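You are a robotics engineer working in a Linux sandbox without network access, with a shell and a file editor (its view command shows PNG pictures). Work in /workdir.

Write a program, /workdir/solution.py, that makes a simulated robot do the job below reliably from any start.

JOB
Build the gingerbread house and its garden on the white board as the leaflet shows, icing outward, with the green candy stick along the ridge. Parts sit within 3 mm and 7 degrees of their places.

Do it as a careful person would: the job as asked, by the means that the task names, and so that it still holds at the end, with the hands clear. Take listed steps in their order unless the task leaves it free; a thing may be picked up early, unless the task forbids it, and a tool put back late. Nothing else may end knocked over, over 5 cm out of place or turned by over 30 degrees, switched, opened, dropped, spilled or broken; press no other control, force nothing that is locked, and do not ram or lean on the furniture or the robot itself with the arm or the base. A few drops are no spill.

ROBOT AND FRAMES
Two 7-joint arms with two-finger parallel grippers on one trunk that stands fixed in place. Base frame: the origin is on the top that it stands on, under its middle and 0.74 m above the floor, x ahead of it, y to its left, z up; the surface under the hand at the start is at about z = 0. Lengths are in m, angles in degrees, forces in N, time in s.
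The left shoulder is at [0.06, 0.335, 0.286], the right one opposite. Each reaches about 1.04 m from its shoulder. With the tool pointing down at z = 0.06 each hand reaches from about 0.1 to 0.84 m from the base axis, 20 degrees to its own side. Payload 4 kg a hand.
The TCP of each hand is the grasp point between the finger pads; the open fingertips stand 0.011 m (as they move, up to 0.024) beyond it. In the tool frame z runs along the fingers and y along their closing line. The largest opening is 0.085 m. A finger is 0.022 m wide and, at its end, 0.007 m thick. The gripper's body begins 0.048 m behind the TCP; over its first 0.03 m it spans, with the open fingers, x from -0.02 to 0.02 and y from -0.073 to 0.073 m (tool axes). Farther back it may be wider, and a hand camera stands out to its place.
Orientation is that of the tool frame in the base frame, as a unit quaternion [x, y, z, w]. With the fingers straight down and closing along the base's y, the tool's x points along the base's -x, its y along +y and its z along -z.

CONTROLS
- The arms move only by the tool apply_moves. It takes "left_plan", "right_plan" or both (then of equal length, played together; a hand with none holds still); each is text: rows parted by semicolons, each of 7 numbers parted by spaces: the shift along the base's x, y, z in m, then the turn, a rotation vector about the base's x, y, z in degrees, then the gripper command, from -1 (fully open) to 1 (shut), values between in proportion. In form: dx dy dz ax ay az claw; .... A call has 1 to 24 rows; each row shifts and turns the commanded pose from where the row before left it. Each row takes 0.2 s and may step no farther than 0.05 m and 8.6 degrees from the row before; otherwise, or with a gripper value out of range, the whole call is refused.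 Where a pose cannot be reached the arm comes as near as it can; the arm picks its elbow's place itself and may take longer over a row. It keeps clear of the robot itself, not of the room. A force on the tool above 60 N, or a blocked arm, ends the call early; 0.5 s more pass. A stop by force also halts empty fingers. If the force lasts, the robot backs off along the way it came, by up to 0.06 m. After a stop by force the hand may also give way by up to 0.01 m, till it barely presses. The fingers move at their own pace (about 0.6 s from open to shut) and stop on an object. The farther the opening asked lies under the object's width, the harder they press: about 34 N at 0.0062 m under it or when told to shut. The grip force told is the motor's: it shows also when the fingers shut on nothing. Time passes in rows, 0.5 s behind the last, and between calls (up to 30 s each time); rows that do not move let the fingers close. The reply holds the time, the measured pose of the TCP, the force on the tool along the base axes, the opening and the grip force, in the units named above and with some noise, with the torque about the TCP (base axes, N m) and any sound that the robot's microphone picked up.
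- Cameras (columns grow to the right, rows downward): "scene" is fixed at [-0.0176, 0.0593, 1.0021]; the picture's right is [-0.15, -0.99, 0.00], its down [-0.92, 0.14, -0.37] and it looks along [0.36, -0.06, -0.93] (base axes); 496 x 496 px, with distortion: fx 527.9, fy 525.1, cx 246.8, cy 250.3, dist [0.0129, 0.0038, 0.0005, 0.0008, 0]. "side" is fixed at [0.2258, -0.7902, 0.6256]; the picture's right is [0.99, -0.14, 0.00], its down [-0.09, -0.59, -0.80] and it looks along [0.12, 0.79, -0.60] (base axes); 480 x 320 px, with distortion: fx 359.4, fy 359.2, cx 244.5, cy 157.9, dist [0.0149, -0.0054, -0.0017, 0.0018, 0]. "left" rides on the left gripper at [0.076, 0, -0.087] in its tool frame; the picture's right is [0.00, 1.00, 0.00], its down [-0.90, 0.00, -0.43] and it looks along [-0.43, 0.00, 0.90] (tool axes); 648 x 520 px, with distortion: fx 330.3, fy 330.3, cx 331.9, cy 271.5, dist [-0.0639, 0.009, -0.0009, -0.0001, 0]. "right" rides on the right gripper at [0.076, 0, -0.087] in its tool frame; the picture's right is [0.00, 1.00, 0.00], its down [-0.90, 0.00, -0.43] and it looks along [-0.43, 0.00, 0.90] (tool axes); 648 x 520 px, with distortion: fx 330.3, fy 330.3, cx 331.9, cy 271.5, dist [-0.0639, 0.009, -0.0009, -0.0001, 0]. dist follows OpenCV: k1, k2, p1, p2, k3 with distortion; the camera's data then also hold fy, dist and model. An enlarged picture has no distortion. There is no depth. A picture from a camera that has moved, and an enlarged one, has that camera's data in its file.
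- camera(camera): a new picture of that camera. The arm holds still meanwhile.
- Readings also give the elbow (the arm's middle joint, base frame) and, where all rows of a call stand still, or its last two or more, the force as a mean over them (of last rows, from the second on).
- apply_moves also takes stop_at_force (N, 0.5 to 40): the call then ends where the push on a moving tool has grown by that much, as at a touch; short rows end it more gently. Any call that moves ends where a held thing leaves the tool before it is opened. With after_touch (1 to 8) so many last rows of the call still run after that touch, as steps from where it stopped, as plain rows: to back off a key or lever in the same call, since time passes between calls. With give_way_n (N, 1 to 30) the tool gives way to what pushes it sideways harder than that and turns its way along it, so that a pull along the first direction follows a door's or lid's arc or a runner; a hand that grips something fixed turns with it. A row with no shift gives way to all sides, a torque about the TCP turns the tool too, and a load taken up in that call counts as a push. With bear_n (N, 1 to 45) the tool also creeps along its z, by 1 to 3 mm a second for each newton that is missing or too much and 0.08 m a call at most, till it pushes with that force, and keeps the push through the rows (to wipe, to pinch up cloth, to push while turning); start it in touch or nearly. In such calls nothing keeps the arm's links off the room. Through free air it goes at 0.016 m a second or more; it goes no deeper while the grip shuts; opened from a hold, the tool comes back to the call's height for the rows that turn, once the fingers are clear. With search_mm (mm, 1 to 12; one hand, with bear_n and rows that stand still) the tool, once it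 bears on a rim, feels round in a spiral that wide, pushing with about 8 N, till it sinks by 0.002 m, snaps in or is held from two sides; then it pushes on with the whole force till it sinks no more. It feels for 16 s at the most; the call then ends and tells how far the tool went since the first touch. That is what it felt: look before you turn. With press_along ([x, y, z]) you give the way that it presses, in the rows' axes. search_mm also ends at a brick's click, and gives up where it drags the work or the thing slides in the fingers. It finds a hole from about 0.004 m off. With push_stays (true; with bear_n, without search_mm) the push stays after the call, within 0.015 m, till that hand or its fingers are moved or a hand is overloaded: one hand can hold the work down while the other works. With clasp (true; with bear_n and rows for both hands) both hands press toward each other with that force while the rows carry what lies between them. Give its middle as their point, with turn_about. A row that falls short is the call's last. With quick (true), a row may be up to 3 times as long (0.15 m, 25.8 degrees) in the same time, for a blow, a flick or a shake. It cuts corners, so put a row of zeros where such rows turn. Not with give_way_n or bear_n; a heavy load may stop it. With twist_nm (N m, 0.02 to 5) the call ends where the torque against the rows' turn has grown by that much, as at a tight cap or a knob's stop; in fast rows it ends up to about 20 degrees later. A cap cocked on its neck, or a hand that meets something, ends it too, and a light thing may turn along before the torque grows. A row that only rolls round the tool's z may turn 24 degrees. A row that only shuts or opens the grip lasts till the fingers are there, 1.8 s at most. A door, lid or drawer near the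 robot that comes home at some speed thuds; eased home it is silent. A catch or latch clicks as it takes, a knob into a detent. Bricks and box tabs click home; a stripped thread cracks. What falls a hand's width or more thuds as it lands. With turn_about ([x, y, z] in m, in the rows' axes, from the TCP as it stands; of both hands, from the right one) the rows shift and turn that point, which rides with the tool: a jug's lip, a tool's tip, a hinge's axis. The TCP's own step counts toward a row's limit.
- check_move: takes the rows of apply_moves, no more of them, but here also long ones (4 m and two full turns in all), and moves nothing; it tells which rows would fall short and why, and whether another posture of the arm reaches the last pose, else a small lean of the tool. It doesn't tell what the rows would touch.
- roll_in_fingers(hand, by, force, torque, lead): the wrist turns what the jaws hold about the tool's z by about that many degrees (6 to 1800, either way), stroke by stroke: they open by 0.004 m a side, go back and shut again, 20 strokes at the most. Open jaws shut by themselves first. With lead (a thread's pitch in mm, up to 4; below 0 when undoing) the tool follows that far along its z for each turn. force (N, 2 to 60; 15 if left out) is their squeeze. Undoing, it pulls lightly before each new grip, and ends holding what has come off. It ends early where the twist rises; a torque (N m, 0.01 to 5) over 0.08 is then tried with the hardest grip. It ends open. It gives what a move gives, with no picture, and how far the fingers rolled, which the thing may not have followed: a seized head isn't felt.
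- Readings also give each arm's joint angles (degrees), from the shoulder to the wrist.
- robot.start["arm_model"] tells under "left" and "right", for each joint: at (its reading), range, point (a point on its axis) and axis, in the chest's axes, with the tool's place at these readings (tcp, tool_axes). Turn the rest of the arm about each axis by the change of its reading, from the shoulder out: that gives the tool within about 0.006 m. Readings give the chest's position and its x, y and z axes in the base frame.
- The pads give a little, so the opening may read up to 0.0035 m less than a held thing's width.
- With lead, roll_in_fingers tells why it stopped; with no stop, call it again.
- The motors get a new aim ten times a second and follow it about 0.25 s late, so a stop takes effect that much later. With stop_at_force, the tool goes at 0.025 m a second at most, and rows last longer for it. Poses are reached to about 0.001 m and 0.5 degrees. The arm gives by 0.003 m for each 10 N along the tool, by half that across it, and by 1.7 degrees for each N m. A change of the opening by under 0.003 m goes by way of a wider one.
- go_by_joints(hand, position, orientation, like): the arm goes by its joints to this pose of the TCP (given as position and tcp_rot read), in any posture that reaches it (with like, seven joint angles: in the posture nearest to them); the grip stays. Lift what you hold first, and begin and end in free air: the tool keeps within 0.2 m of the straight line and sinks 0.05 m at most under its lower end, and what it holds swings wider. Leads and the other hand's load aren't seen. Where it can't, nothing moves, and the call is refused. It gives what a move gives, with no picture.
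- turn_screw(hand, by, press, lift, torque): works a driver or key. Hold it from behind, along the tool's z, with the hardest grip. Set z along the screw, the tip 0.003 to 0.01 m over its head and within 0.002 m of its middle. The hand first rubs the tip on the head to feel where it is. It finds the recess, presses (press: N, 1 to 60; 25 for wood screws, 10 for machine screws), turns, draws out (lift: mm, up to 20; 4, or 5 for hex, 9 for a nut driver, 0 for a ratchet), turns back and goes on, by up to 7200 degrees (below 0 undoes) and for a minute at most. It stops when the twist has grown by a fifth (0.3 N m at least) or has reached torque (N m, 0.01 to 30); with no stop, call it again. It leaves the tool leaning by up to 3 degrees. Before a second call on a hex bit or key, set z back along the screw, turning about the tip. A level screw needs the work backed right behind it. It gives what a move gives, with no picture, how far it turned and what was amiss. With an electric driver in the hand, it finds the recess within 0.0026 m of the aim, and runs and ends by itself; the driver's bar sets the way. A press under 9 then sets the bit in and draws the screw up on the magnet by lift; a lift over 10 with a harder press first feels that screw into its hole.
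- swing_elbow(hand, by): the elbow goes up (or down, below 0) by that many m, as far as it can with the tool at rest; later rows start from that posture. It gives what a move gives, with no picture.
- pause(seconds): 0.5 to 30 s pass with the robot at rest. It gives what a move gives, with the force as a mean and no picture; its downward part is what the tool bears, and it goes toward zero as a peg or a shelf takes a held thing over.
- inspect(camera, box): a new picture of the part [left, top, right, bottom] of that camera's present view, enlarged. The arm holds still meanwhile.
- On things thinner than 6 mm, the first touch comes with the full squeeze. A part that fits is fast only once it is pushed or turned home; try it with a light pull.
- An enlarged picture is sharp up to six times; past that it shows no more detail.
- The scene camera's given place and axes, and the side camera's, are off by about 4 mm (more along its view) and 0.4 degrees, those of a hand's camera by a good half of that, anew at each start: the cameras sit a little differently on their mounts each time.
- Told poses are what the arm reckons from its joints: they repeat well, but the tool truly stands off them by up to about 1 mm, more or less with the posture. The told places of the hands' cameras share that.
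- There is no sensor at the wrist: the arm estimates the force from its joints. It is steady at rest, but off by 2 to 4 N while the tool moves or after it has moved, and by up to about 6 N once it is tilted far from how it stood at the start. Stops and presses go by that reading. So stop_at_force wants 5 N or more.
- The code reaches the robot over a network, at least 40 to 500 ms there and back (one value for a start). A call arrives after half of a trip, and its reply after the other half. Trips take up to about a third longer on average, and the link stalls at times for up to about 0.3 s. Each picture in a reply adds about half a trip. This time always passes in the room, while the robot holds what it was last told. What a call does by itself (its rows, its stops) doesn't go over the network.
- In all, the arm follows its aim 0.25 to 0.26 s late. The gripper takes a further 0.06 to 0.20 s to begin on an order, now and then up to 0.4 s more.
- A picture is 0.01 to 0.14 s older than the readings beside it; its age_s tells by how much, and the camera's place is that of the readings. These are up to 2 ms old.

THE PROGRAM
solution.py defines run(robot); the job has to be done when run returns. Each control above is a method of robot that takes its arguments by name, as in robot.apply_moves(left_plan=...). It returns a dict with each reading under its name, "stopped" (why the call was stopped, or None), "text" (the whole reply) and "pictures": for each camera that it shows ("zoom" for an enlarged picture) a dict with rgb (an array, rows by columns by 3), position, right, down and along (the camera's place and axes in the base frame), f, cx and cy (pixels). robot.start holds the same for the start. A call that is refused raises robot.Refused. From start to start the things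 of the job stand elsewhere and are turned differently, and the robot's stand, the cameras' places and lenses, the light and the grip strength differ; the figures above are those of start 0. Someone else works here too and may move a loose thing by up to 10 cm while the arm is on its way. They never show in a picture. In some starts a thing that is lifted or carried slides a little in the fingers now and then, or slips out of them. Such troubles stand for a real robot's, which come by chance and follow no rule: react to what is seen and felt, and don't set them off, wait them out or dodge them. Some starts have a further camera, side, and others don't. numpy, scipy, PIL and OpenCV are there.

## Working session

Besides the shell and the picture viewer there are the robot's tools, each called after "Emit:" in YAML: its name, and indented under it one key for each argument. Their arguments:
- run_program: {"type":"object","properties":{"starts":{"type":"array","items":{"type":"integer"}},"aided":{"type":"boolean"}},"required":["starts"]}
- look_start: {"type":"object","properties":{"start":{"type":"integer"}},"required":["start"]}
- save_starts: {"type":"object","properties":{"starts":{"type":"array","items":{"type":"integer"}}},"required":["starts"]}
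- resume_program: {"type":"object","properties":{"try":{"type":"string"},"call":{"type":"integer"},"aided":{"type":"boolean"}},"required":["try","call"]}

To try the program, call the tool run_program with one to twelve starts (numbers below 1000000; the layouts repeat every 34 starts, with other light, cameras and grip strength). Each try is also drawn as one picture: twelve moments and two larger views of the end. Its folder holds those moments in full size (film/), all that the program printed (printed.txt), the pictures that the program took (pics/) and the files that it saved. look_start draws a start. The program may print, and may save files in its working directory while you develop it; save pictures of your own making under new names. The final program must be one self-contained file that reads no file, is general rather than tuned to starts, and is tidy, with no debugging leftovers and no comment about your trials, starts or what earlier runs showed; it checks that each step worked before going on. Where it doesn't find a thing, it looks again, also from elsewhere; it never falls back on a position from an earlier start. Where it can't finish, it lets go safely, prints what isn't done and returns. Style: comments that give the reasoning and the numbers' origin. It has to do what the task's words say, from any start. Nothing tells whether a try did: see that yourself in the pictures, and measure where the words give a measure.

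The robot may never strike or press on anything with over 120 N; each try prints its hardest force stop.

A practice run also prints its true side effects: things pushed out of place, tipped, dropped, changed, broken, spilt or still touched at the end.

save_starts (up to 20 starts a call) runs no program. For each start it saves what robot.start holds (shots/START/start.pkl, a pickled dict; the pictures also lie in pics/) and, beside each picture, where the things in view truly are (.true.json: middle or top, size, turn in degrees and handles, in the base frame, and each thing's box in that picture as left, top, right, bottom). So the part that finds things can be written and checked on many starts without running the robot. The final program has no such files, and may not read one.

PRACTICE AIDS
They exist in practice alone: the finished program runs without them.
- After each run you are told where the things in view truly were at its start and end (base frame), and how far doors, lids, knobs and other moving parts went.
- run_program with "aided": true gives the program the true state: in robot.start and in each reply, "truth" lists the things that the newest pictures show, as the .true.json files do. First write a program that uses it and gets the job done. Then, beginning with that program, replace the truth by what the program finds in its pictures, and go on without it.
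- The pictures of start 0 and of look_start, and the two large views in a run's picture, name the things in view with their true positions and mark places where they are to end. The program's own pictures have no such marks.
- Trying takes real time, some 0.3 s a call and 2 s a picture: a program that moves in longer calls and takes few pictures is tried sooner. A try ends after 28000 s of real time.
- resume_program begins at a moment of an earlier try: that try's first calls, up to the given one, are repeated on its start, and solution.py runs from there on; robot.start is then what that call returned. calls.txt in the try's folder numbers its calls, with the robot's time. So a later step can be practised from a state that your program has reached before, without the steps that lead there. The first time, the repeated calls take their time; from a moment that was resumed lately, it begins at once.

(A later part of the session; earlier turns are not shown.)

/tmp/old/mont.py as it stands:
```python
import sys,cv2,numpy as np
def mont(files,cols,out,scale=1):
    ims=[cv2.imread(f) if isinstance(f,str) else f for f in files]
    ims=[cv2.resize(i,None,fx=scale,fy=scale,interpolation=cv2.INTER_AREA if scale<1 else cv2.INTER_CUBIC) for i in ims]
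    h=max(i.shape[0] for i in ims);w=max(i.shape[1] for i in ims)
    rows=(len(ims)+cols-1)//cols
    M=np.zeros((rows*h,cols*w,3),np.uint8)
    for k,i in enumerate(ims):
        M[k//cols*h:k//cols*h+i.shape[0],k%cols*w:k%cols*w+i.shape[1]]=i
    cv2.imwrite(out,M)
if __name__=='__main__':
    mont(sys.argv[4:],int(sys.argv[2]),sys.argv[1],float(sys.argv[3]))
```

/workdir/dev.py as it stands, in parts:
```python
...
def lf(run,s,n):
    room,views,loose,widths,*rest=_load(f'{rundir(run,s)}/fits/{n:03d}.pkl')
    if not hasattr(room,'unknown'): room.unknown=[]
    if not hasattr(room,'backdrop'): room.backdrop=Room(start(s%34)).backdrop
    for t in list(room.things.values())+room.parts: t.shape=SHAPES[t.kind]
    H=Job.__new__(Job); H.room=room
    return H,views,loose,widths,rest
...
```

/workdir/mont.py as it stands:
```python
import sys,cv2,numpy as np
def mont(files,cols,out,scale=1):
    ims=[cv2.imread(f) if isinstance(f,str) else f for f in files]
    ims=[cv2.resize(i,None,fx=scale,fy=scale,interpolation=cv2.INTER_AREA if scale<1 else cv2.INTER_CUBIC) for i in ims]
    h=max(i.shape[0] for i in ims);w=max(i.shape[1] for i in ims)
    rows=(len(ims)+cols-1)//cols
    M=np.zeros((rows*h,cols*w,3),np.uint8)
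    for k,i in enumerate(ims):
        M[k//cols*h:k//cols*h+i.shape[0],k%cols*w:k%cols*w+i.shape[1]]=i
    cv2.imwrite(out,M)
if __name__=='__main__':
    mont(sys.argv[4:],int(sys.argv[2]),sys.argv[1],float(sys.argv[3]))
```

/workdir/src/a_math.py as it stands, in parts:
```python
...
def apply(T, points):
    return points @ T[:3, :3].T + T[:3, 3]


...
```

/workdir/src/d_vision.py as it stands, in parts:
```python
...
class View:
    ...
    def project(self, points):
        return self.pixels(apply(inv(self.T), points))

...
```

Emit:
run_program:
  starts: [443,445,447,449,451,453,455,457,459,464,465,473]

```text
start 443: the program ran to its end; ended at 1087 s after 523 calls; force stops 0; side effects: none; picture: runs/043_start443/film.png
truly, at the start (base frame, m): slotted house board middle [0.216, -0.02, 0.01], turned 105.0 degrees; gingerbread side wall middle [0.228, 0.229, 0.047], turned -91.0 degrees; gingerbread door gable middle [0.32, 0.228, 0.064], turned -91.0 degrees; gingerbread roof middle [0.412, 0.227, 0.056], turned -91.0 degrees; gingerbread fence middle [0.245, -0.324, 0.034], turned -93.0 degrees; candy cane middle [0.272, -0.401, 0.044], turned -3.0 degrees; gingerbread side wall middle [0.274, 0.229, 0.047], turned -91.0 degrees; gingerbread window gable middle [0.366, 0.228, 0.064], turned -91.0 degrees; gingerbread roof middle [0.458, 0.227, 0.056], turned -91.0 degrees; gingerbread fence middle [0.291, -0.327, 0.034], turned -93.0 degrees; candy cane middle [0.332, -0.404, 0.044], turned -3.0 degrees; gingerbread door piece middle [0.199, -0.321, 0.04], turned -93.0 degrees; tabbed tree half middle [0.337, -0.329, 0.048], turned -93.0 degrees; pointed tree half middle [0.383, -0.332, 0.051], turned -93.0 degrees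; lollipop middle [0.427, -0.103, 0.008], turned -52.0 degrees; candy stick middle [0.38, -0.407, 0.069], turned -3.0 degrees
truly, at the end (base frame, m): slotted house board middle [0.216, -0.02, 0.01], turned 105.0 degrees; gingerbread side wall middle [0.188, -0.012, 0.045], turned -165.0 degrees; gingerbread door gable middle [0.241, -0.04, 0.073], turned 104.0 degrees; gingerbread roof middle [0.206, -0.085, 0.096], turned 14.0 degrees; gingerbread fence middle [0.315, -0.075, 0.032], turned 105.0 degrees; candy cane middle [0.289, -0.071, 0.046], turned -76.0 degrees; gingerbread side wall middle [0.208, -0.089, 0.045], turned 14.0 degrees; gingerbread window gable middle [0.155, -0.062, 0.073], turned -76.0 degrees; gingerbread roof middle [0.19, -0.017, 0.096], turned -166.0 degrees; gingerbread fence middle [0.288, 0.029, 0.032], turned -75.0 degrees; candy cane middle [0.268, 0.012, 0.046], turned 103.0 degrees; gingerbread door piece middle [0.404, -0.089, 0.004], turned -76.0 degrees; tabbed tree half middle [0.16, 0.054, 0.046], turned 105.0 degrees; pointed tree half middle [0.16, 0.054, 0.06], turned 14.0 degrees; lollipop middle [0.249, 0.088, 0.046], turned -12.0 degrees; candy stick middle [0.197, -0.051, 0.132], turned 105.0 degrees
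140 !! door: it slipped out of the fingers
154 !! door: no arm can take it to its place
351 !! left cane: it slipped out of the fingers
439 !! lollipop: it isn't where it was
505 !! door: no arm can take it to its place
509 !! door: no arm can take it to its place
523 not done: door

start 445: the program ran to its end; ended at 1047 s after 543 calls; force stops 0; side effects: none; picture: runs/043_start445/film.png
truly, at the start (base frame, m): slotted house board middle [0.35, 0.149, 0.01], turned -16.0 degrees; gingerbread side wall middle [0.261, 0.397, 0.047], turned -92.0 degrees; gingerbread door gable middle [0.352, 0.393, 0.064], turned -92.0 degrees; gingerbread roof middle [0.444, 0.389, 0.056], turned -92.0 degrees; gingerbread fence middle [0.209, -0.118, 0.034], turned -100.0 degrees; candy cane middle [0.227, -0.197, 0.044], turned -10.0 degrees; gingerbread side wall middle [0.306, 0.395, 0.047], turned -92.0 degrees; gingerbread window gable middle [0.398, 0.391, 0.064], turned -92.0 degrees; gingerbread roof middle [0.49, 0.387, 0.056], turned -92.0 degrees; gingerbread fence middle [0.254, -0.126, 0.034], turned -100.0 degrees; candy cane middle [0.286, -0.208, 0.044], turned -10.0 degrees; gingerbread door piece middle [0.163, -0.111, 0.04], turned -100.0 degrees; tabbed tree half middle [0.299, -0.134, 0.048], turned -100.0 degrees; pointed tree half middle [0.345, -0.142, 0.051], turned -100.0 degrees; lollipop middle [0.072, 0.131, 0.008], turned 62.0 degrees; candy stick middle [0.333, -0.216, 0.069], turned -10.0 degrees
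truly, at the end (base frame, m): slotted house board middle [0.35, 0.149, 0.01], turned -16.0 degrees; gingerbread side wall middle [0.371, 0.169, 0.045], turned 73.0 degrees; gingerbread door gable middle [0.32, 0.137, 0.073], turned -16.0 degrees; gingerbread roof middle [0.3, 0.19, 0.096], turned -107.0 degrees; gingerbread fence middle [0.355, 0.062, 0.032], turned 164.0 degrees; candy cane middle [0.351, 0.088, 0.046], turned -17.0 degrees; gingerbread side wall middle [0.295, 0.191, 0.045], turned -107.0 degrees; gingerbread window gable middle [0.346, 0.223, 0.073], turned 164.0 degrees; gingerbread roof middle [0.366, 0.17, 0.096], turned 73.0 degrees; gingerbread fence middle [0.251, 0.092, 0.032], turned -16.0 degrees; candy cane middle [0.269, 0.112, 0.046], turned 164.0 degrees; gingerbread door piece middle [0.318, 0.127, 0.038], turned -18.0 degrees; tabbed tree half middle [0.442, 0.158, 0.046], turned -16.0 degrees; pointed tree half middle [0.442, 0.158, 0.06], turned -106.0 degrees; lollipop middle [0.423, 0.065, 0.046], turned -152.0 degrees; candy stick middle [0.333, 0.179, 0.132], turned -16.0 degrees
57 !! left wall: it slipped out of the fingers
98 !! left wall: it didn't go in
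105 !! left wall: it has slid in the fingers
322 !! candy stick: it slipped out of the fingers
481 !! lollipop: it isn't where it was
543 the house and its garden are built

start 447: the program ran to its end; ended at 410 s after 190 calls; force stops 0; side effects: none; picture: runs/043_start447/film.png
truly, at the start (base frame, m): slotted house board middle [0.363, -0.102, 0.01], turned -80.0 degrees; gingerbread side wall middle [0.175, 0.15, 0.047], turned -83.0 degrees; gingerbread door gable middle [0.266, 0.161, 0.064], turned -83.0 degrees; gingerbread roof middle [0.358, 0.172, 0.056], turned -83.0 degrees; gingerbread fence middle [0.3, -0.348, 0.034], turned -89.0 degrees; candy cane middle [0.332, -0.423, 0.044], turned 1.0 degrees; gingerbread side wall middle [0.221, 0.156, 0.047], turned -83.0 degrees; gingerbread window gable middle [0.312, 0.167, 0.064], turned -83.0 degrees; gingerbread roof middle [0.403, 0.178, 0.056], turned -83.0 degrees; gingerbread fence middle [0.346, -0.347, 0.034], turned -89.0 degrees; candy cane middle [0.392, -0.422, 0.044], turned 1.0 degrees; gingerbread door piece middle [0.254, -0.349, 0.04], turned -89.0 degrees; tabbed tree half middle [0.392, -0.347, 0.048], turned -89.0 degrees; pointed tree half middle [0.437, -0.346, 0.051], turned -89.0 degrees; lollipop middle [0.085, -0.426, 0.008], turned 126.0 degrees; candy stick middle [0.44, -0.421, 0.069], turned 1.0 degrees
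truly, at the end (base frame, m): slotted house board middle [0.363, -0.102, 0.01], turned -80.0 degrees; gingerbread side wall middle [0.377, -0.033, 0.045], turned -170.0 degrees; gingerbread door gable middle [0.266, 0.161, 0.064], turned -83.0 degrees; gingerbread roof middle [0.361, 0.173, 0.056], turned -83.0 degrees; gingerbread fence middle [0.3, -0.348, 0.034], turned -89.0 degrees; candy cane middle [0.332, -0.423, 0.044], turned 1.0 degrees; gingerbread side wall middle [0.39, -0.112, 0.045], turned 10.0 degrees; gingerbread window gable middle [0.414, 0.1, 0.053], turned -171.0 degrees; gingerbread roof middle [0.41, 0.18, 0.056], turned -83.0 degrees; gingerbread fence middle [0.346, -0.347, 0.034], turned -89.0 degrees; candy cane middle [0.392, -0.422, 0.044], turned 1.0 degrees; gingerbread door piece middle [0.254, -0.349, 0.04], turned -89.0 degrees; tabbed tree half middle [0.392, -0.347, 0.048], turned -89.0 degrees; pointed tree half middle [0.437, -0.346, 0.051], turned -89.0 degrees; lollipop middle [0.085, -0.426, 0.008], turned 126.0 degrees; candy stick middle [0.44, -0.421, 0.069], turned 1.0 degrees
110 !! window gable: it slipped out of the fingers
187 !! window gable: it can't be found
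190 not done: window gable, door gable, door, tabbed tree half, pointed tree half, left roof, right roof, candy stick, left fence, right fence, left cane, right cane, lollipop

start 449: the program ran to its end; ended at 1374 s after 660 calls; force stops 0; side effects: none; picture: runs/043_start449/film.png
truly, at the start (base frame, m): slotted house board middle [0.438, -0.01, 0.01], turned 0.0 degrees; gingerbread side wall middle [0.176, -0.124, 0.047], turned -5.0 degrees; gingerbread door gable middle [0.184, -0.032, 0.064], turned -5.0 degrees; gingerbread roof middle [0.192, 0.06, 0.056], turned -5.0 degrees; gingerbread fence middle [0.741, -0.153, 0.034], turned 26.0 degrees; candy cane middle [0.795, -0.093, 0.044], turned 116.0 degrees; gingerbread side wall middle [0.18, -0.078, 0.047], turned -5.0 degrees; gingerbread window gable middle [0.188, 0.014, 0.064], turned -5.0 degrees; gingerbread roof middle [0.196, 0.105, 0.056], turned -5.0 degrees; gingerbread fence middle [0.721, -0.112, 0.034], turned 26.0 degrees; candy cane middle [0.769, -0.039, 0.044], turned 116.0 degrees; gingerbread door piece middle [0.761, -0.195, 0.04], turned 26.0 degrees; tabbed tree half middle [0.701, -0.07, 0.048], turned 26.0 degrees; pointed tree half middle [0.682, -0.029, 0.051], turned 26.0 degrees; lollipop middle [0.488, -0.202, 0.008], turned -64.0 degrees; candy stick middle [0.749, 0.004, 0.069], turned 116.0 degrees
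truly, at the end (base frame, m): slotted house board middle [0.438, -0.01, 0.01], turned 0.0 degrees; gingerbread side wall middle [0.452, 0.015, 0.045], turned 90.0 degrees; gingerbread door gable middle [0.413, -0.03, 0.073], turned 0.0 degrees; gingerbread roof middle [0.447, 0.016, 0.096], turned 90.0 degrees; gingerbread fence middle [0.466, -0.092, 0.032], turned -180.0 degrees; candy cane middle [0.456, -0.082, 0.052], turned -78.0 degrees; gingerbread side wall middle [0.372, 0.015, 0.045], turned -90.0 degrees; gingerbread window gable middle [0.413, 0.06, 0.073], turned -180.0 degrees; gingerbread roof middle [0.378, 0.014, 0.096], turned -90.0 degrees; gingerbread fence middle [0.359, -0.092, 0.032], turned 0.0 degrees; candy cane middle [0.297, -0.029, 0.004], turned -22.0 degrees; gingerbread door piece middle [0.413, -0.039, 0.038], turned 0.0 degrees; tabbed tree half middle [0.523, 0.025, 0.046], turned 0.0 degrees; pointed tree half middle [0.523, 0.026, 0.06], turned 90.0 degrees; lollipop middle [0.532, -0.07, 0.046], turned 110.0 degrees; candy stick middle [0.413, 0.016, 0.132], turned 0.0 degrees
201 !! tabbed tree half: it slipped out of the fingers
385 !! left cane: it slipped out of the fingers
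399 !! left cane: no arm can take it to its place
491 !! right cane: it slipped out of the fingers
590 !! right cane: no arm can take it to its place
645 !! left cane: no arm can take it to its place
649 !! left cane: no arm can take it to its place
649 !! right cane: no arm can take it to its place
650 !! right cane: no arm can take it to its place
660 not done: left cane, right cane

start 451: the program ran to its end; ended at 471 s after 250 calls; force stops 0; side effects: none; picture: runs/043_start451/film.png
truly, at the start (base frame, m): slotted house board middle [0.357, 0.096, 0.01], turned -94.0 degrees; gingerbread side wall middle [0.188, 0.393, 0.047], turned -82.0 degrees; gingerbread door gable middle [0.279, 0.407, 0.064], turned -82.0 degrees; gingerbread roof middle [0.37, 0.42, 0.056], turned -82.0 degrees; gingerbread fence middle [0.181, -0.161, 0.034], turned -87.0 degrees; candy cane middle [0.215, -0.235, 0.044], turned 3.0 degrees; gingerbread side wall middle [0.233, 0.4, 0.047], turned -82.0 degrees; gingerbread window gable middle [0.324, 0.414, 0.064], turned -82.0 degrees; gingerbread roof middle [0.415, 0.427, 0.056], turned -82.0 degrees; gingerbread fence middle [0.227, -0.159, 0.034], turned -87.0 degrees; candy cane middle [0.275, -0.232, 0.044], turned 3.0 degrees; gingerbread door piece middle [0.135, -0.163, 0.04], turned -87.0 degrees; tabbed tree half middle [0.273, -0.157, 0.048], turned -87.0 degrees; pointed tree half middle [0.319, -0.155, 0.051], turned -87.0 degrees; lollipop middle [0.136, 0.015, 0.008], turned 6.0 degrees; candy stick middle [0.323, -0.23, 0.069], turned 3.0 degrees
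truly, at the end (base frame, m): slotted house board middle [0.357, 0.096, 0.01], turned -94.0 degrees; gingerbread side wall middle [0.387, 0.159, 0.045], turned 176.0 degrees; gingerbread door gable middle [0.339, 0.123, 0.073], turned -94.0 degrees; gingerbread roof middle [0.37, 0.42, 0.056], turned -82.0 degrees; gingerbread fence middle [0.181, -0.161, 0.034], turned -87.0 degrees; candy cane middle [0.215, -0.235, 0.044], turned 3.0 degrees; gingerbread side wall middle [0.381, 0.079, 0.045], turned -4.0 degrees; gingerbread window gable middle [0.429, 0.116, 0.073], turned 86.0 degrees; gingerbread roof middle [0.482, 0.385, 0.016], turned -98.0 degrees; gingerbread fence middle [0.227, -0.159, 0.034], turned -87.0 degrees; candy cane middle [0.275, -0.232, 0.044], turned 3.0 degrees; gingerbread door piece middle [0.329, 0.122, 0.038], turned -94.0 degrees; tabbed tree half middle [0.386, 0.008, 0.046], turned -94.0 degrees; pointed tree half middle [0.386, 0.008, 0.06], turned -4.0 degrees; lollipop middle [0.136, 0.015, 0.008], turned 6.0 degrees; candy stick middle [0.323, -0.23, 0.069], turned 3.0 degrees
92 !! window gable: it has slid in the fingers
125 !! door gable: it has slid in the fingers
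182 !! tabbed tree half: it has slid in the fingers
236 !! left roof: it slipped out of the fingers
248 !! left roof: no arm can take it to its place
250 not done: left roof, right roof, candy stick, left fence, right fence, left cane, right cane, lollipop

start 453: the program ran to its end; ended at 955 s after 499 calls; force stops 0; side effects: none; picture: runs/043_start453/film.png
truly, at the start (base frame, m): slotted house board middle [0.306, -0.144, 0.01], turned 14.0 degrees; gingerbread side wall middle [0.164, 0.175, 0.047], turned -114.0 degrees; gingerbread door gable middle [0.248, 0.138, 0.064], turned -114.0 degrees; gingerbread roof middle [0.333, 0.101, 0.056], turned -114.0 degrees; gingerbread fence middle [0.241, -0.335, 0.034], turned -90.0 degrees; candy cane middle [0.273, -0.41, 0.044], turned 0.0 degrees; gingerbread side wall middle [0.206, 0.156, 0.047], turned -114.0 degrees; gingerbread window gable middle [0.291, 0.119, 0.064], turned -114.0 degrees; gingerbread roof middle [0.375, 0.082, 0.056], turned -114.0 degrees; gingerbread fence middle [0.287, -0.335, 0.034], turned -90.0 degrees; candy cane middle [0.333, -0.41, 0.044], turned 0.0 degrees; gingerbread door piece middle [0.195, -0.335, 0.04], turned -90.0 degrees; tabbed tree half middle [0.333, -0.335, 0.048], turned -90.0 degrees; pointed tree half middle [0.379, -0.335, 0.051], turned -90.0 degrees; lollipop middle [0.241, -0.516, 0.008], turned -94.0 degrees; candy stick middle [0.38, -0.41, 0.069], turned 0.0 degrees
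truly, at the end (base frame, m): slotted house board middle [0.306, -0.144, 0.01], turned 14.0 degrees; gingerbread side wall middle [0.314, -0.117, 0.045], turned 104.0 degrees; gingerbread door gable middle [0.286, -0.17, 0.073], turned 13.0 degrees; gingerbread roof middle [0.309, -0.119, 0.096], turned 104.0 degrees; gingerbread fence middle [0.248, -0.243, 0.032], turned -166.0 degrees; candy cane middle [0.337, -0.196, 0.046], turned 14.0 degrees; gingerbread side wall middle [0.236, -0.136, 0.045], turned -76.0 degrees; gingerbread window gable middle [0.264, -0.083, 0.073], turned -166.0 degrees; gingerbread roof middle [0.241, -0.135, 0.096], turned -76.0 degrees; gingerbread fence middle [0.354, -0.217, 0.032], turned -166.0 degrees; candy cane middle [0.254, -0.217, 0.046], turned -165.0 degrees; gingerbread door piece middle [0.288, -0.179, 0.038], turned 14.0 degrees; tabbed tree half middle [0.38, -0.09, 0.046], turned -166.0 degrees; pointed tree half middle [0.472, -0.318, 0.012], turned -170.0 degrees; lollipop middle [0.412, -0.18, 0.046], turned -145.0 degrees; candy stick middle [0.275, -0.127, 0.132], turned -166.0 degrees
215 !! pointed tree half: it slipped out of the fingers
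227 !! pointed tree half: no arm can take it to its place
362 !! left cane: it slipped out of the fingers
482 !! pointed tree half: no arm can take it to its place
485 !! pointed tree half: no arm can take it to its place
499 not done: pointed tree half

start 455: the program ran to its end; ended at 1025 s after 506 calls; force stops 0; side effects: none; picture: runs/043_start455/film.png
truly, at the start (base frame, m): slotted house board middle [0.388, -0.218, 0.01], turned -178.0 degrees; gingerbread side wall middle [0.13, 0.021, 0.047], turned -80.0 degrees; gingerbread door gable middle [0.221, 0.037, 0.064], turned -80.0 degrees; gingerbread roof middle [0.311, 0.053, 0.056], turned -80.0 degrees; gingerbread fence middle [0.166, -0.456, 0.034], turned -92.0 degrees; candy cane middle [0.195, -0.532, 0.044], turned -2.0 degrees; gingerbread side wall middle [0.175, 0.029, 0.047], turned -80.0 degrees; gingerbread window gable middle [0.266, 0.045, 0.064], turned -80.0 degrees; gingerbread roof middle [0.357, 0.06, 0.056], turned -80.0 degrees; gingerbread fence middle [0.212, -0.458, 0.034], turned -92.0 degrees; candy cane middle [0.255, -0.534, 0.044], turned -2.0 degrees; gingerbread door piece middle [0.12, -0.455, 0.04], turned -92.0 degrees; tabbed tree half middle [0.258, -0.459, 0.048], turned -92.0 degrees; pointed tree half middle [0.304, -0.46, 0.051], turned -92.0 degrees; lollipop middle [0.194, -0.273, 0.008], turned 11.0 degrees; candy stick middle [0.302, -0.535, 0.069], turned -2.0 degrees
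truly, at the end (base frame, m): slotted house board middle [0.388, -0.218, 0.01], turned -178.0 degrees; gingerbread side wall middle [0.454, -0.242, 0.045], turned 92.0 degrees; gingerbread door gable middle [0.413, -0.198, 0.073], turned -178.0 degrees; gingerbread roof middle [0.449, -0.242, 0.096], turned 92.0 degrees; gingerbread fence middle [0.464, -0.134, 0.032], turned 2.0 degrees; candy cane middle [0.454, -0.158, 0.046], turned 3.0 degrees; gingerbread side wall middle [0.374, -0.244, 0.045], turned -88.0 degrees; gingerbread window gable middle [0.416, -0.288, 0.073], turned 2.0 degrees; gingerbread roof middle [0.379, -0.245, 0.096], turned -88.0 degrees; gingerbread fence middle [0.356, -0.138, 0.032], turned 2.0 degrees; candy cane middle [0.368, -0.161, 0.046], turned -178.0 degrees; gingerbread door piece middle [0.412, -0.188, 0.038], turned -178.0 degrees; tabbed tree half middle [0.304, -0.256, 0.046], turned 1.0 degrees; pointed tree half middle [0.305, -0.256, 0.06], turned 91.0 degrees; lollipop middle [0.353, -0.269, 0.028], turned 1.0 degrees; candy stick middle [0.414, -0.244, 0.132], turned -178.0 degrees
44 !! left wall: it has slid in the fingers
142 !! door: it slipped out of the fingers
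287 !! right roof: it has slid in the fingers
486 !! lollipop: it slipped out of the fingers
502 !! lollipop: no arm can take it to its place
506 not done: lollipop

start 457: the program ran to its end; ended at 1379 s after 590 calls; force stops 0; side effects: none; picture: runs/043_start457/film.png
truly, at the start (base frame, m): slotted house board middle [0.289, 0.004, 0.01], turned -54.0 degrees; gingerbread side wall middle [0.203, 0.266, 0.047], turned -85.0 degrees; gingerbread door gable middle [0.295, 0.273, 0.064], turned -85.0 degrees; gingerbread roof middle [0.386, 0.281, 0.056], turned -85.0 degrees; gingerbread fence middle [0.27, -0.266, 0.034], turned -79.0 degrees; candy cane middle [0.315, -0.333, 0.044], turned 11.0 degrees; gingerbread side wall middle [0.249, 0.269, 0.047], turned -85.0 degrees; gingerbread window gable middle [0.341, 0.277, 0.064], turned -85.0 degrees; gingerbread roof middle [0.432, 0.284, 0.056], turned -85.0 degrees; gingerbread fence middle [0.315, -0.257, 0.034], turned -79.0 degrees; candy cane middle [0.374, -0.322, 0.044], turned 11.0 degrees; gingerbread door piece middle [0.224, -0.275, 0.04], turned -79.0 degrees; tabbed tree half middle [0.36, -0.248, 0.048], turned -79.0 degrees; pointed tree half middle [0.405, -0.239, 0.051], turned -79.0 degrees; lollipop middle [0.09, -0.229, 0.008], turned 135.0 degrees; candy stick middle [0.42, -0.313, 0.069], turned 11.0 degrees
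truly, at the end (base frame, m): slotted house board middle [0.289, 0.004, 0.01], turned -54.0 degrees; gingerbread side wall middle [0.271, 0.071, 0.045], turned -144.0 degrees; gingerbread door gable middle [0.258, 0.012, 0.073], turned -54.0 degrees; gingerbread roof middle [0.273, 0.066, 0.096], turned -144.0 degrees; gingerbread fence middle [0.24, -0.068, 0.032], turned 126.0 degrees; candy cane middle [0.202, 0.024, 0.046], turned 127.0 degrees; gingerbread side wall middle [0.318, 0.006, 0.045], turned 37.0 degrees; gingerbread window gable middle [0.331, 0.065, 0.073], turned 126.0 degrees; gingerbread roof middle [0.315, 0.011, 0.096], turned 36.0 degrees; gingerbread fence middle [0.176, 0.019, 0.032], turned -54.0 degrees; candy cane middle [0.253, -0.045, 0.046], turned -53.0 degrees; gingerbread door piece middle [0.25, 0.006, 0.038], turned -54.0 degrees; tabbed tree half middle [0.367, -0.045, 0.046], turned -54.0 degrees; pointed tree half middle [0.367, -0.045, 0.06], turned -144.0 degrees; lollipop middle [0.295, -0.108, 0.046], turned -72.0 degrees; candy stick middle [0.293, 0.038, 0.132], turned 127.0 degrees
254 !! right roof: it has slid in the fingers
291 !! candy stick: it slipped out of the fingers
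405 !! left cane: it slipped out of the fingers
590 the house and its garden are built

start 459: the program ran to its end; ended at 1115 s after 577 calls; force stops 0; side effects: none; picture: runs/043_start459/film.png
truly, at the start (base frame, m): slotted house board middle [0.338, -0.105, 0.01], turned -16.0 degrees; gingerbread side wall middle [0.074, 0.181, 0.047], turned -95.0 degrees; gingerbread door gable middle [0.166, 0.173, 0.064], turned -95.0 degrees; gingerbread roof middle [0.257, 0.165, 0.056], turned -95.0 degrees; gingerbread fence middle [0.241, -0.335, 0.034], turned -90.0 degrees; candy cane middle [0.273, -0.41, 0.044], turned 0.0 degrees; gingerbread side wall middle [0.12, 0.177, 0.047], turned -95.0 degrees; gingerbread window gable middle [0.212, 0.169, 0.064], turned -95.0 degrees; gingerbread roof middle [0.303, 0.161, 0.056], turned -95.0 degrees; gingerbread fence middle [0.287, -0.335, 0.034], turned -90.0 degrees; candy cane middle [0.333, -0.41, 0.044], turned 0.0 degrees; gingerbread door piece middle [0.195, -0.335, 0.04], turned -90.0 degrees; tabbed tree half middle [0.333, -0.335, 0.048], turned -90.0 degrees; pointed tree half middle [0.379, -0.335, 0.051], turned -90.0 degrees; lollipop middle [0.206, -0.487, 0.008], turned 133.0 degrees; candy stick middle [0.38, -0.41, 0.069], turned 0.0 degrees
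truly, at the end (base frame, m): slotted house board middle [0.338, -0.105, 0.01], turned -16.0 degrees; gingerbread side wall middle [0.282, -0.064, 0.045], turned -105.0 degrees; gingerbread door gable middle [0.309, -0.117, 0.073], turned -15.0 degrees; gingerbread roof middle [0.354, -0.083, 0.096], turned 75.0 degrees; gingerbread fence middle [0.24, -0.163, 0.032], turned 165.0 degrees; candy cane middle [0.257, -0.143, 0.046], turned 166.0 degrees; gingerbread side wall middle [0.359, -0.085, 0.045], turned 75.0 degrees; gingerbread window gable middle [0.332, -0.03, 0.073], turned 165.0 degrees; gingerbread roof middle [0.287, -0.065, 0.096], turned -105.0 degrees; gingerbread fence middle [0.344, -0.192, 0.032], turned 165.0 degrees; candy cane middle [0.34, -0.166, 0.046], turned -20.0 degrees; gingerbread door piece middle [0.306, -0.127, 0.038], turned -15.0 degrees; tabbed tree half middle [0.43, -0.093, 0.046], turned -16.0 degrees; pointed tree half middle [0.43, -0.093, 0.06], turned -105.0 degrees; lollipop middle [0.413, -0.188, 0.046], turned -174.0 degrees; candy stick middle [0.321, -0.074, 0.132], turned 165.0 degrees
111 !! door gable: it slipped out of the fingers
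261 !! left roof: it has slid in the fingers
292 !! right roof: it has slid in the fingers
366 !! left fence: it slipped out of the fingers
577 the house and its garden are built

start 464: the program ran to its end; ended at 1005 s after 536 calls; force stops 0; side effects: none; picture: runs/043_start464/film.png
truly, at the start (base frame, m): slotted house board middle [0.305, -0.075, 0.01], turned -172.0 degrees; gingerbread side wall middle [-0.003, 0.147, 0.047], turned -87.0 degrees; gingerbread door gable middle [0.089, 0.152, 0.064], turned -87.0 degrees; gingerbread roof middle [0.181, 0.156, 0.056], turned -87.0 degrees; gingerbread fence middle [0.219, -0.288, 0.034], turned -90.0 degrees; candy cane middle [0.251, -0.363, 0.044], turned 0.0 degrees; gingerbread side wall middle [0.043, 0.149, 0.047], turned -87.0 degrees; gingerbread window gable middle [0.135, 0.154, 0.064], turned -87.0 degrees; gingerbread roof middle [0.227, 0.159, 0.056], turned -87.0 degrees; gingerbread fence middle [0.265, -0.287, 0.034], turned -90.0 degrees; candy cane middle [0.311, -0.362, 0.044], turned 0.0 degrees; gingerbread door piece middle [0.173, -0.288, 0.04], turned -90.0 degrees; tabbed tree half middle [0.311, -0.287, 0.048], turned -90.0 degrees; pointed tree half middle [0.357, -0.287, 0.051], turned -90.0 degrees; lollipop middle [0.023, -0.154, 0.008], turned 130.0 degrees; candy stick middle [0.358, -0.362, 0.069], turned 0.0 degrees
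truly, at the end (base frame, m): slotted house board middle [0.305, -0.075, 0.01], turned -172.0 degrees; gingerbread side wall middle [0.293, -0.102, 0.045], turned -82.0 degrees; gingerbread door gable middle [0.326, -0.052, 0.073], turned -172.0 degrees; gingerbread roof middle [0.298, -0.102, 0.096], turned -82.0 degrees; gingerbread fence middle [0.264, 0.002, 0.032], turned 8.0 degrees; candy cane middle [0.443, -0.087, 0.024], turned -63.0 degrees; gingerbread side wall middle [0.372, -0.091, 0.045], turned 98.0 degrees; gingerbread window gable middle [0.339, -0.141, 0.073], turned 8.0 degrees; gingerbread roof middle [0.367, -0.091, 0.096], turned 98.0 degrees; gingerbread fence middle [0.372, 0.017, 0.032], turned -172.0 degrees; candy cane middle [0.279, -0.019, 0.046], turned -174.0 degrees; gingerbread door piece middle [0.324, -0.042, 0.038], turned -172.0 degrees; tabbed tree half middle [0.225, -0.122, 0.046], turned -172.0 degrees; pointed tree half middle [0.226, -0.122, 0.06], turned -82.0 degrees; lollipop middle [0.203, -0.027, 0.046], turned 17.0 degrees; candy stick middle [0.333, -0.096, 0.132], turned 8.0 degrees
47 !! left wall: it slipped out of the fingers
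119 !! right wall: it has slid in the fingers
251 !! tabbed tree half: it has slid in the fingers
331 !! right roof: it has slid in the fingers
444 !! left cane: it slipped out of the fingers
456 !! left cane: no arm can take it to its place
521 !! left cane: no arm can take it to its place
525 !! left cane: no arm can take it to its place
536 not done: left cane

start 465: the program ran to its end; ended at 1391 s after 579 calls; force stops 0; side effects: none; picture: runs/043_start465/film.png
truly, at the start (base frame, m): slotted house board middle [0.296, 0.039, 0.01], turned 90.0 degrees; gingerbread side wall middle [0.196, 0.283, 0.047], turned -88.0 degrees; gingerbread door gable middle [0.287, 0.286, 0.064], turned -88.0 degrees; gingerbread roof middle [0.379, 0.289, 0.056], turned -88.0 degrees; gingerbread fence middle [0.228, -0.218, 0.034], turned -92.0 degrees; candy cane middle [0.256, -0.294, 0.044], turned -2.0 degrees; gingerbread side wall middle [0.242, 0.285, 0.047], turned -88.0 degrees; gingerbread window gable middle [0.333, 0.287, 0.064], turned -88.0 degrees; gingerbread roof middle [0.425, 0.29, 0.056], turned -88.0 degrees; gingerbread fence middle [0.274, -0.22, 0.034], turned -92.0 degrees; candy cane middle [0.316, -0.296, 0.044], turned -2.0 degrees; gingerbread door piece middle [0.182, -0.216, 0.04], turned -92.0 degrees; tabbed tree half middle [0.32, -0.222, 0.048], turned -92.0 degrees; pointed tree half middle [0.366, -0.223, 0.051], turned -92.0 degrees; lollipop middle [0.119, -0.024, 0.008], turned 149.0 degrees; candy stick middle [0.364, -0.298, 0.069], turned -2.0 degrees
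truly, at the end (base frame, m): slotted house board middle [0.296, 0.039, 0.01], turned 90.0 degrees; gingerbread side wall middle [0.272, 0.055, 0.045], turned 179.0 degrees; gingerbread door gable middle [0.316, 0.015, 0.073], turned 90.0 degrees; gingerbread roof middle [0.272, -0.02, 0.096], turned 0.0 degrees; gingerbread fence middle [0.378, -0.04, 0.032], turned -90.0 degrees; candy cane middle [0.354, -0.029, 0.046], turned -90.0 degrees; gingerbread side wall middle [0.271, -0.025, 0.045], turned -1.0 degrees; gingerbread window gable middle [0.226, 0.015, 0.073], turned -91.0 degrees; gingerbread roof middle [0.272, 0.05, 0.096], turned 180.0 degrees; gingerbread fence middle [0.378, 0.068, 0.032], turned -90.0 degrees; candy cane middle [0.355, 0.057, 0.046], turned 87.0 degrees; gingerbread door piece middle [0.46, -0.007, 0.004], turned 6.0 degrees; tabbed tree half middle [0.262, 0.125, 0.046], turned 90.0 degrees; pointed tree half middle [0.261, 0.124, 0.06], turned 0.0 degrees; lollipop middle [0.355, 0.134, 0.046], turned -42.0 degrees; candy stick middle [0.273, 0.015, 0.132], turned 90.0 degrees
140 !! door: it slipped out of the fingers
152 !! door: no arm can take it to its place
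282 !! left fence: it slipped out of the fingers
367 !! left fence: it can't be found
490 !! door: no arm can take it to its place
496 !! door: no arm can take it to its place
579 not done: door

start 473: the program ran to its end; ended at 1406 s after 642 calls; force stops 0; side effects: none; picture: runs/043_start473/film.png
truly, at the start (base frame, m): slotted house board middle [0.219, 0.063, 0.01], turned -11.0 degrees; gingerbread side wall middle [0.198, 0.284, 0.047], turned -85.0 degrees; gingerbread door gable middle [0.29, 0.292, 0.064], turned -85.0 degrees; gingerbread roof middle [0.381, 0.301, 0.056], turned -85.0 degrees; gingerbread fence middle [0.265, -0.235, 0.034], turned -89.0 degrees; candy cane middle [0.298, -0.31, 0.044], turned 1.0 degrees; gingerbread side wall middle [0.244, 0.288, 0.047], turned -85.0 degrees; gingerbread window gable middle [0.336, 0.297, 0.064], turned -85.0 degrees; gingerbread roof middle [0.427, 0.305, 0.056], turned -85.0 degrees; gingerbread fence middle [0.311, -0.234, 0.034], turned -89.0 degrees; candy cane middle [0.358, -0.309, 0.044], turned 1.0 degrees; gingerbread door piece middle [0.219, -0.236, 0.04], turned -89.0 degrees; tabbed tree half middle [0.357, -0.234, 0.048], turned -89.0 degrees; pointed tree half middle [0.403, -0.233, 0.051], turned -89.0 degrees; lollipop middle [0.45, -0.128, 0.008], turned -132.0 degrees; candy stick middle [0.405, -0.308, 0.069], turned 1.0 degrees
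truly, at the end (base frame, m): slotted house board middle [0.219, 0.063, 0.01], turned -11.0 degrees; gingerbread side wall middle [0.16, 0.1, 0.045], turned -101.0 degrees; gingerbread door gable middle [0.19, 0.048, 0.073], turned -11.0 degrees; gingerbread roof middle [0.165, 0.098, 0.096], turned -101.0 degrees; gingerbread fence middle [0.126, -0.002, 0.032], turned -11.0 degrees; candy cane middle [0.298, -0.31, 0.044], turned 1.0 degrees; gingerbread side wall middle [0.239, 0.085, 0.045], turned 79.0 degrees; gingerbread window gable middle [0.208, 0.137, 0.073], turned 169.0 degrees; gingerbread roof middle [0.233, 0.086, 0.096], turned 79.0 degrees; gingerbread fence middle [0.308, -0.235, 0.034], turned -89.0 degrees; candy cane middle [0.358, -0.309, 0.044], turned 1.0 degrees; gingerbread door piece middle [0.19, 0.039, 0.038], turned -11.0 degrees; tabbed tree half middle [0.321, -0.21, 0.047], turned -80.0 degrees; pointed tree half middle [0.309, 0.083, 0.06], turned -100.0 degrees; lollipop middle [0.494, -0.19, 0.008], turned -148.0 degrees; candy stick middle [0.199, 0.093, 0.132], turned -11.0 degrees
197 !! tabbed tree half: it slipped out of the fingers
275 !! tabbed tree half: it can't be found
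331 !! right roof: it has slid in the fingers
366 !! candy stick: it slipped out of the fingers
417 !! candy stick: the fingers didn't get there: stopped in row 12 (left hand): the force on the tool changed by as much as was asked; the commanded pose now lies on the row's line, as far along as the tool got
431 !! candy stick: the fingers didn't get there: stopped in row 12 (left hand): the force on the tool changed by as much as was asked; the commanded pose now lies on the row's line, as far along as the tool got
444 !! candy stick: the fingers didn't get there: stopped in row 12 (left hand): the force on the tool changed by as much as was asked; the commanded pose now lies on the row's line, as far along as the tool got
505 !! left fence: it didn't go in
532 !! left fence: it has slid in the fingers
553 !! right fence: it isn't where it was
ABORT
```

```bash
cd /workdir && export OMP_NUM_THREADS=1 && for s in 443 447 449 451 453 455 464 465 473; do echo "== $s"; grep -E "made out|no arm can|can't be found|FORCED" runs/043_start$s/out.txt | cut -c1-110 | head -12; done; ls runs/043_start443/state
```

```text
== 443
 136   279 f49 FORCED DROP door [403. -67.  99.]
 154   314 f80  made out door 0.99 [423. -83.   4.] [-0.03  1.   -0.02]
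 154   314 f80 !! door: no arm can take it to its place
 348   682 f147 FORCED DROP cane [ 313. -183.   80.]
 365   715 f225  made out cane 0.92 [ 461. -274.    4.] [ 0.01 -1.    0.01]
 454   909 f316  made out lollipop 0.67 [465. -81.  -6.] [0.97 0.01 0.25]
 460   927 f372  made out lollipop 0.84 [463. -78.  -3.] [0.96 0.11 0.24]
 505  1032 f395 !! door: no arm can take it to its place
 509  1041 f395 !! door: no arm can take it to its place
== 447
 106   187 f32 FORCED DROP window gable [368.  82. 128.]
 122   219 f117  made out window gable 0.47 [422. 113.  88.] [ 0.57 -0.32 -0.76]
 134   262 f143  made out window gable 0.32 [375. 503.   2.] [-0.01 -0.04  1.  ]
 146   290 f169  made out window gable 0.27 [ 368. -258.   63.] [-0.64 -0.76 -0.12]
 153   310 f195  made out window gable 0.29 [ 454. -383.   77.] [-0.57 -0.65 -0.51]
 165   342 f221  made out window gable 0.43 [439. 132.  37.] [ 0.46 -0.88 -0.11]
 184   389 f245  made out window gable 0.3 [475. 503.  -2.] [-0.04  0.02  1.  ]
 187   400 f245 !! window gable: it can't be found
== 449
 197   362 f67 FORCED DROP tabbed tree [596.   1. 150.]
 213   395 f140  made out tabbed tree 0.88 [595.   2.  21.] [0.04 0.   1.  ]
 382   682 f216 FORCED DROP cane [384. -82. 112.]
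 399   715 f234  made out cane 1.0 [303.  12.   6.] [-0.01  1.   -0.03]
 399   715 f234 !! left cane: no arm can take it to its place
 505   932 f375  made out cane 0.71 [440. -70.  15.] [-0.14 -0.26  0.95]
 519   984 f401  made out cane 0.35 [ -7. -61.  62.] [-0.82 -0.14 -0.55]
 530  1010 f485  made out cane 0.5 [290. 446.   3.] [0.93 0.38 0.03]
 541  1054 f569  made out cane 0.61 [ 524. -187.    5.] [ 0.39  0.92 -0.04]
 547  1087 f651  made out cane 0.65 [ 523. -186.    4.] [0.99 0.15 0.03]
 560  1134 f737  made out cane 0.73 [394.  61.  43.] [ 0.15 -0.95 -0.28]
 580  1206 f763  made out cane 0.26 [  95. -297.    1.] [ 0.19 -0.09  0.98]
== 451
 232   417 f100 FORCED DROP roof [407. 377. 132.]
 248   445 f179  made out roof 0.88 [439. 390.  30.] [-0.   -0.96 -0.27]
 248   445 f179 !! left roof: no arm can take it to its place
== 453
 211   374 f76 FORCED DROP pointed tree [ 410. -224.   92.]
 227   405 f151  made out pointed tree 0.89 [ 467. -278.   12.] [-0.29  0.95 -0.1 ]
 227   405 f151 !! pointed tree half: no arm can take it to its place
 359   663 f204 FORCED DROP cane [ 311. -371.   47.]
 376   699 f218  made out cane 0.99 [ 328. -476.    4.] [-0.01 -1.    0.01]
 482   900 f276 !! pointed tree half: no arm can take it to its place
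 485   905 f276 !! pointed tree half: no arm can take it to its place
== 455
 138   255 f57 FORCED DROP door [ 118. -454.  235.]
 154   285 f108  made out door 0.97 [ 119. -453.   22.] [-0.04 -0.01  1.  ]
 483   948 f243 FORCED DROP lollipop [ 319. -176.  140.]
 502   994 f302  made out lollipop 0.88 [ 392. -298.   38.] [ 1.    0.01 -0.09]
 502   994 f302 !! lollipop: no arm can take it to its place
== 464
  43   107 f14 FORCED DROP wall [343. -41. 109.]
  61   138 f27  made out wall 0.99 [341.  -1.  21.] [-0.   -1.    0.01]
 441   799 f190 FORCED DROP cane [343. -82. 166.]
 456   828 f266  made out cane 0.82 [474. -58.  23.] [-0.06  1.    0.03]
 456   828 f266 !! left cane: no arm can take it to its place
 521   962 f300 !! left cane: no arm can take it to its place
 525   972 f300 !! left cane: no arm can take it to its place
== 465
 136   304 f48 FORCED DROP door [353. -39. 190.]
 152   340 f71  made out door 0.95 [462. -25.   4.] [ 0.04  1.   -0.04]
 152   340 f71 !! door: no arm can take it to its place
 278   603 f122 FORCED DROP fence [ 250. -121.   98.]
 295   635 f203  made out fence 0.71 [ 355. -170.   35.] [0.95 0.01 0.32]
 302   670 f229  made out fence 0.03 [ 279. -100.  116.] [-0.21 -0.    0.98]
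 314   701 f317  made out fence 0.63 [288. 282.  22.] [ 0.   -0.03  1.  ]
 328   761 f391  made out fence 0.73 [ 369. -167.   40.] [ 0.51 -0.05 -0.86]
 334   790 f477  made out fence 0.57 [ 361. -170.   38.] [ 0.97 -0.15 -0.2 ]
 344   830 f503  made out fence 0.34 [14. 37.  8.] [-0.05  0.23  0.97]
 354   858 f517  made out fence 0.31 [511. -80.   9.] [0.08 0.22 0.97]
 364   882 f543  made out fence 0.09 [ 208. -210.   41.] [-0.01 -0.7  -0.71]
== 473
 193   322 f66 FORCED DROP tabbed tree [ 350. -207.   55.]
 212   360 f155  made out tabbed tree 0.51 [ 345. -208.   31.] [-0.21 -0.1   0.97]
 219   396 f245  made out tabbed tree 0.61 [240.  84.  30.] [0.05 0.03 1.  ]
 226   428 f331  made out tabbed tree 0.6 [ 350. -207.   30.] [0.17 0.01 0.98]
 242   483 f419  made out tabbed tree 0.49 [289. 289.  19.] [ 0.06 -0.03  1.  ]
 249   514 f505  made out tabbed tree 0.55 [24.  7.  7.] [-0.05 -0.63  0.78]
 272   584 f529  made out tabbed tree 0.42 [185. 111.  41.] [ 0.97  0.02 -0.25]
 275   596 f529 !! tabbed tree half: it can't be found
 363   740 f570 FORCED DROP stick [222.  97. 202.]
 379   772 f596  made out stick 0.03 [214. 145. 253.] [1.   0.04 0.05]
 391   799 f620  made out stick 0.13 [339. 606.  -7.] [ 0.7   0.72 -0.01]
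 400   822 f644  made out stick 0.3 [ 360. -307.   39.] [ 0.76 -0.65 -0.01]
029.pkl
049.pkl
073.pkl
096.pkl
120.pkl
140.pkl
154.pkl
181.pkl
206.pkl
229.pkl
254.pkl
281.pkl
309.pkl
333.pkl
351.pkl
409.pkl
431.pkl
439.pkl
505.pkl
```

```bash
cd /workdir && export OMP_NUM_THREADS=1 && cat > t116.py <<'E'
from dev import *
ims=[]; size=466
for s,n,k in ((443,80,0),(465,71,0),(449,234,0),(451,179,1),(453,151,0),(455,302,0),(464,266,0),(447,117,1),(473,155,1)):
    H,views,loose,w,rest=lf(43,s,n); v=views[k]; part=loose[0][0]
    c=v.project(apply(part.T,part.shape.middle)); R=170; kk=size/(2*R)
    M=np.array([[kk,0,-(c[0]-R)*kk],[0,kk,-(c[1]-R)*kk]]); im=cv2.warpAffine(v.rgb[:,:,::-1].astype(np.uint8),M,(size,size),flags=cv2.INTER_CUBIC)
    cv2.putText(im,f'{s} {part.kind}',(5,20),0,0.6,(255,255,0),2); ims.append(im)
cv2.imwrite('m.png',np.vstack([np.hstack(ims[k:k+3]) for k in (0,3,6)]))
E
python t116.py
```

```text
(no output)
```

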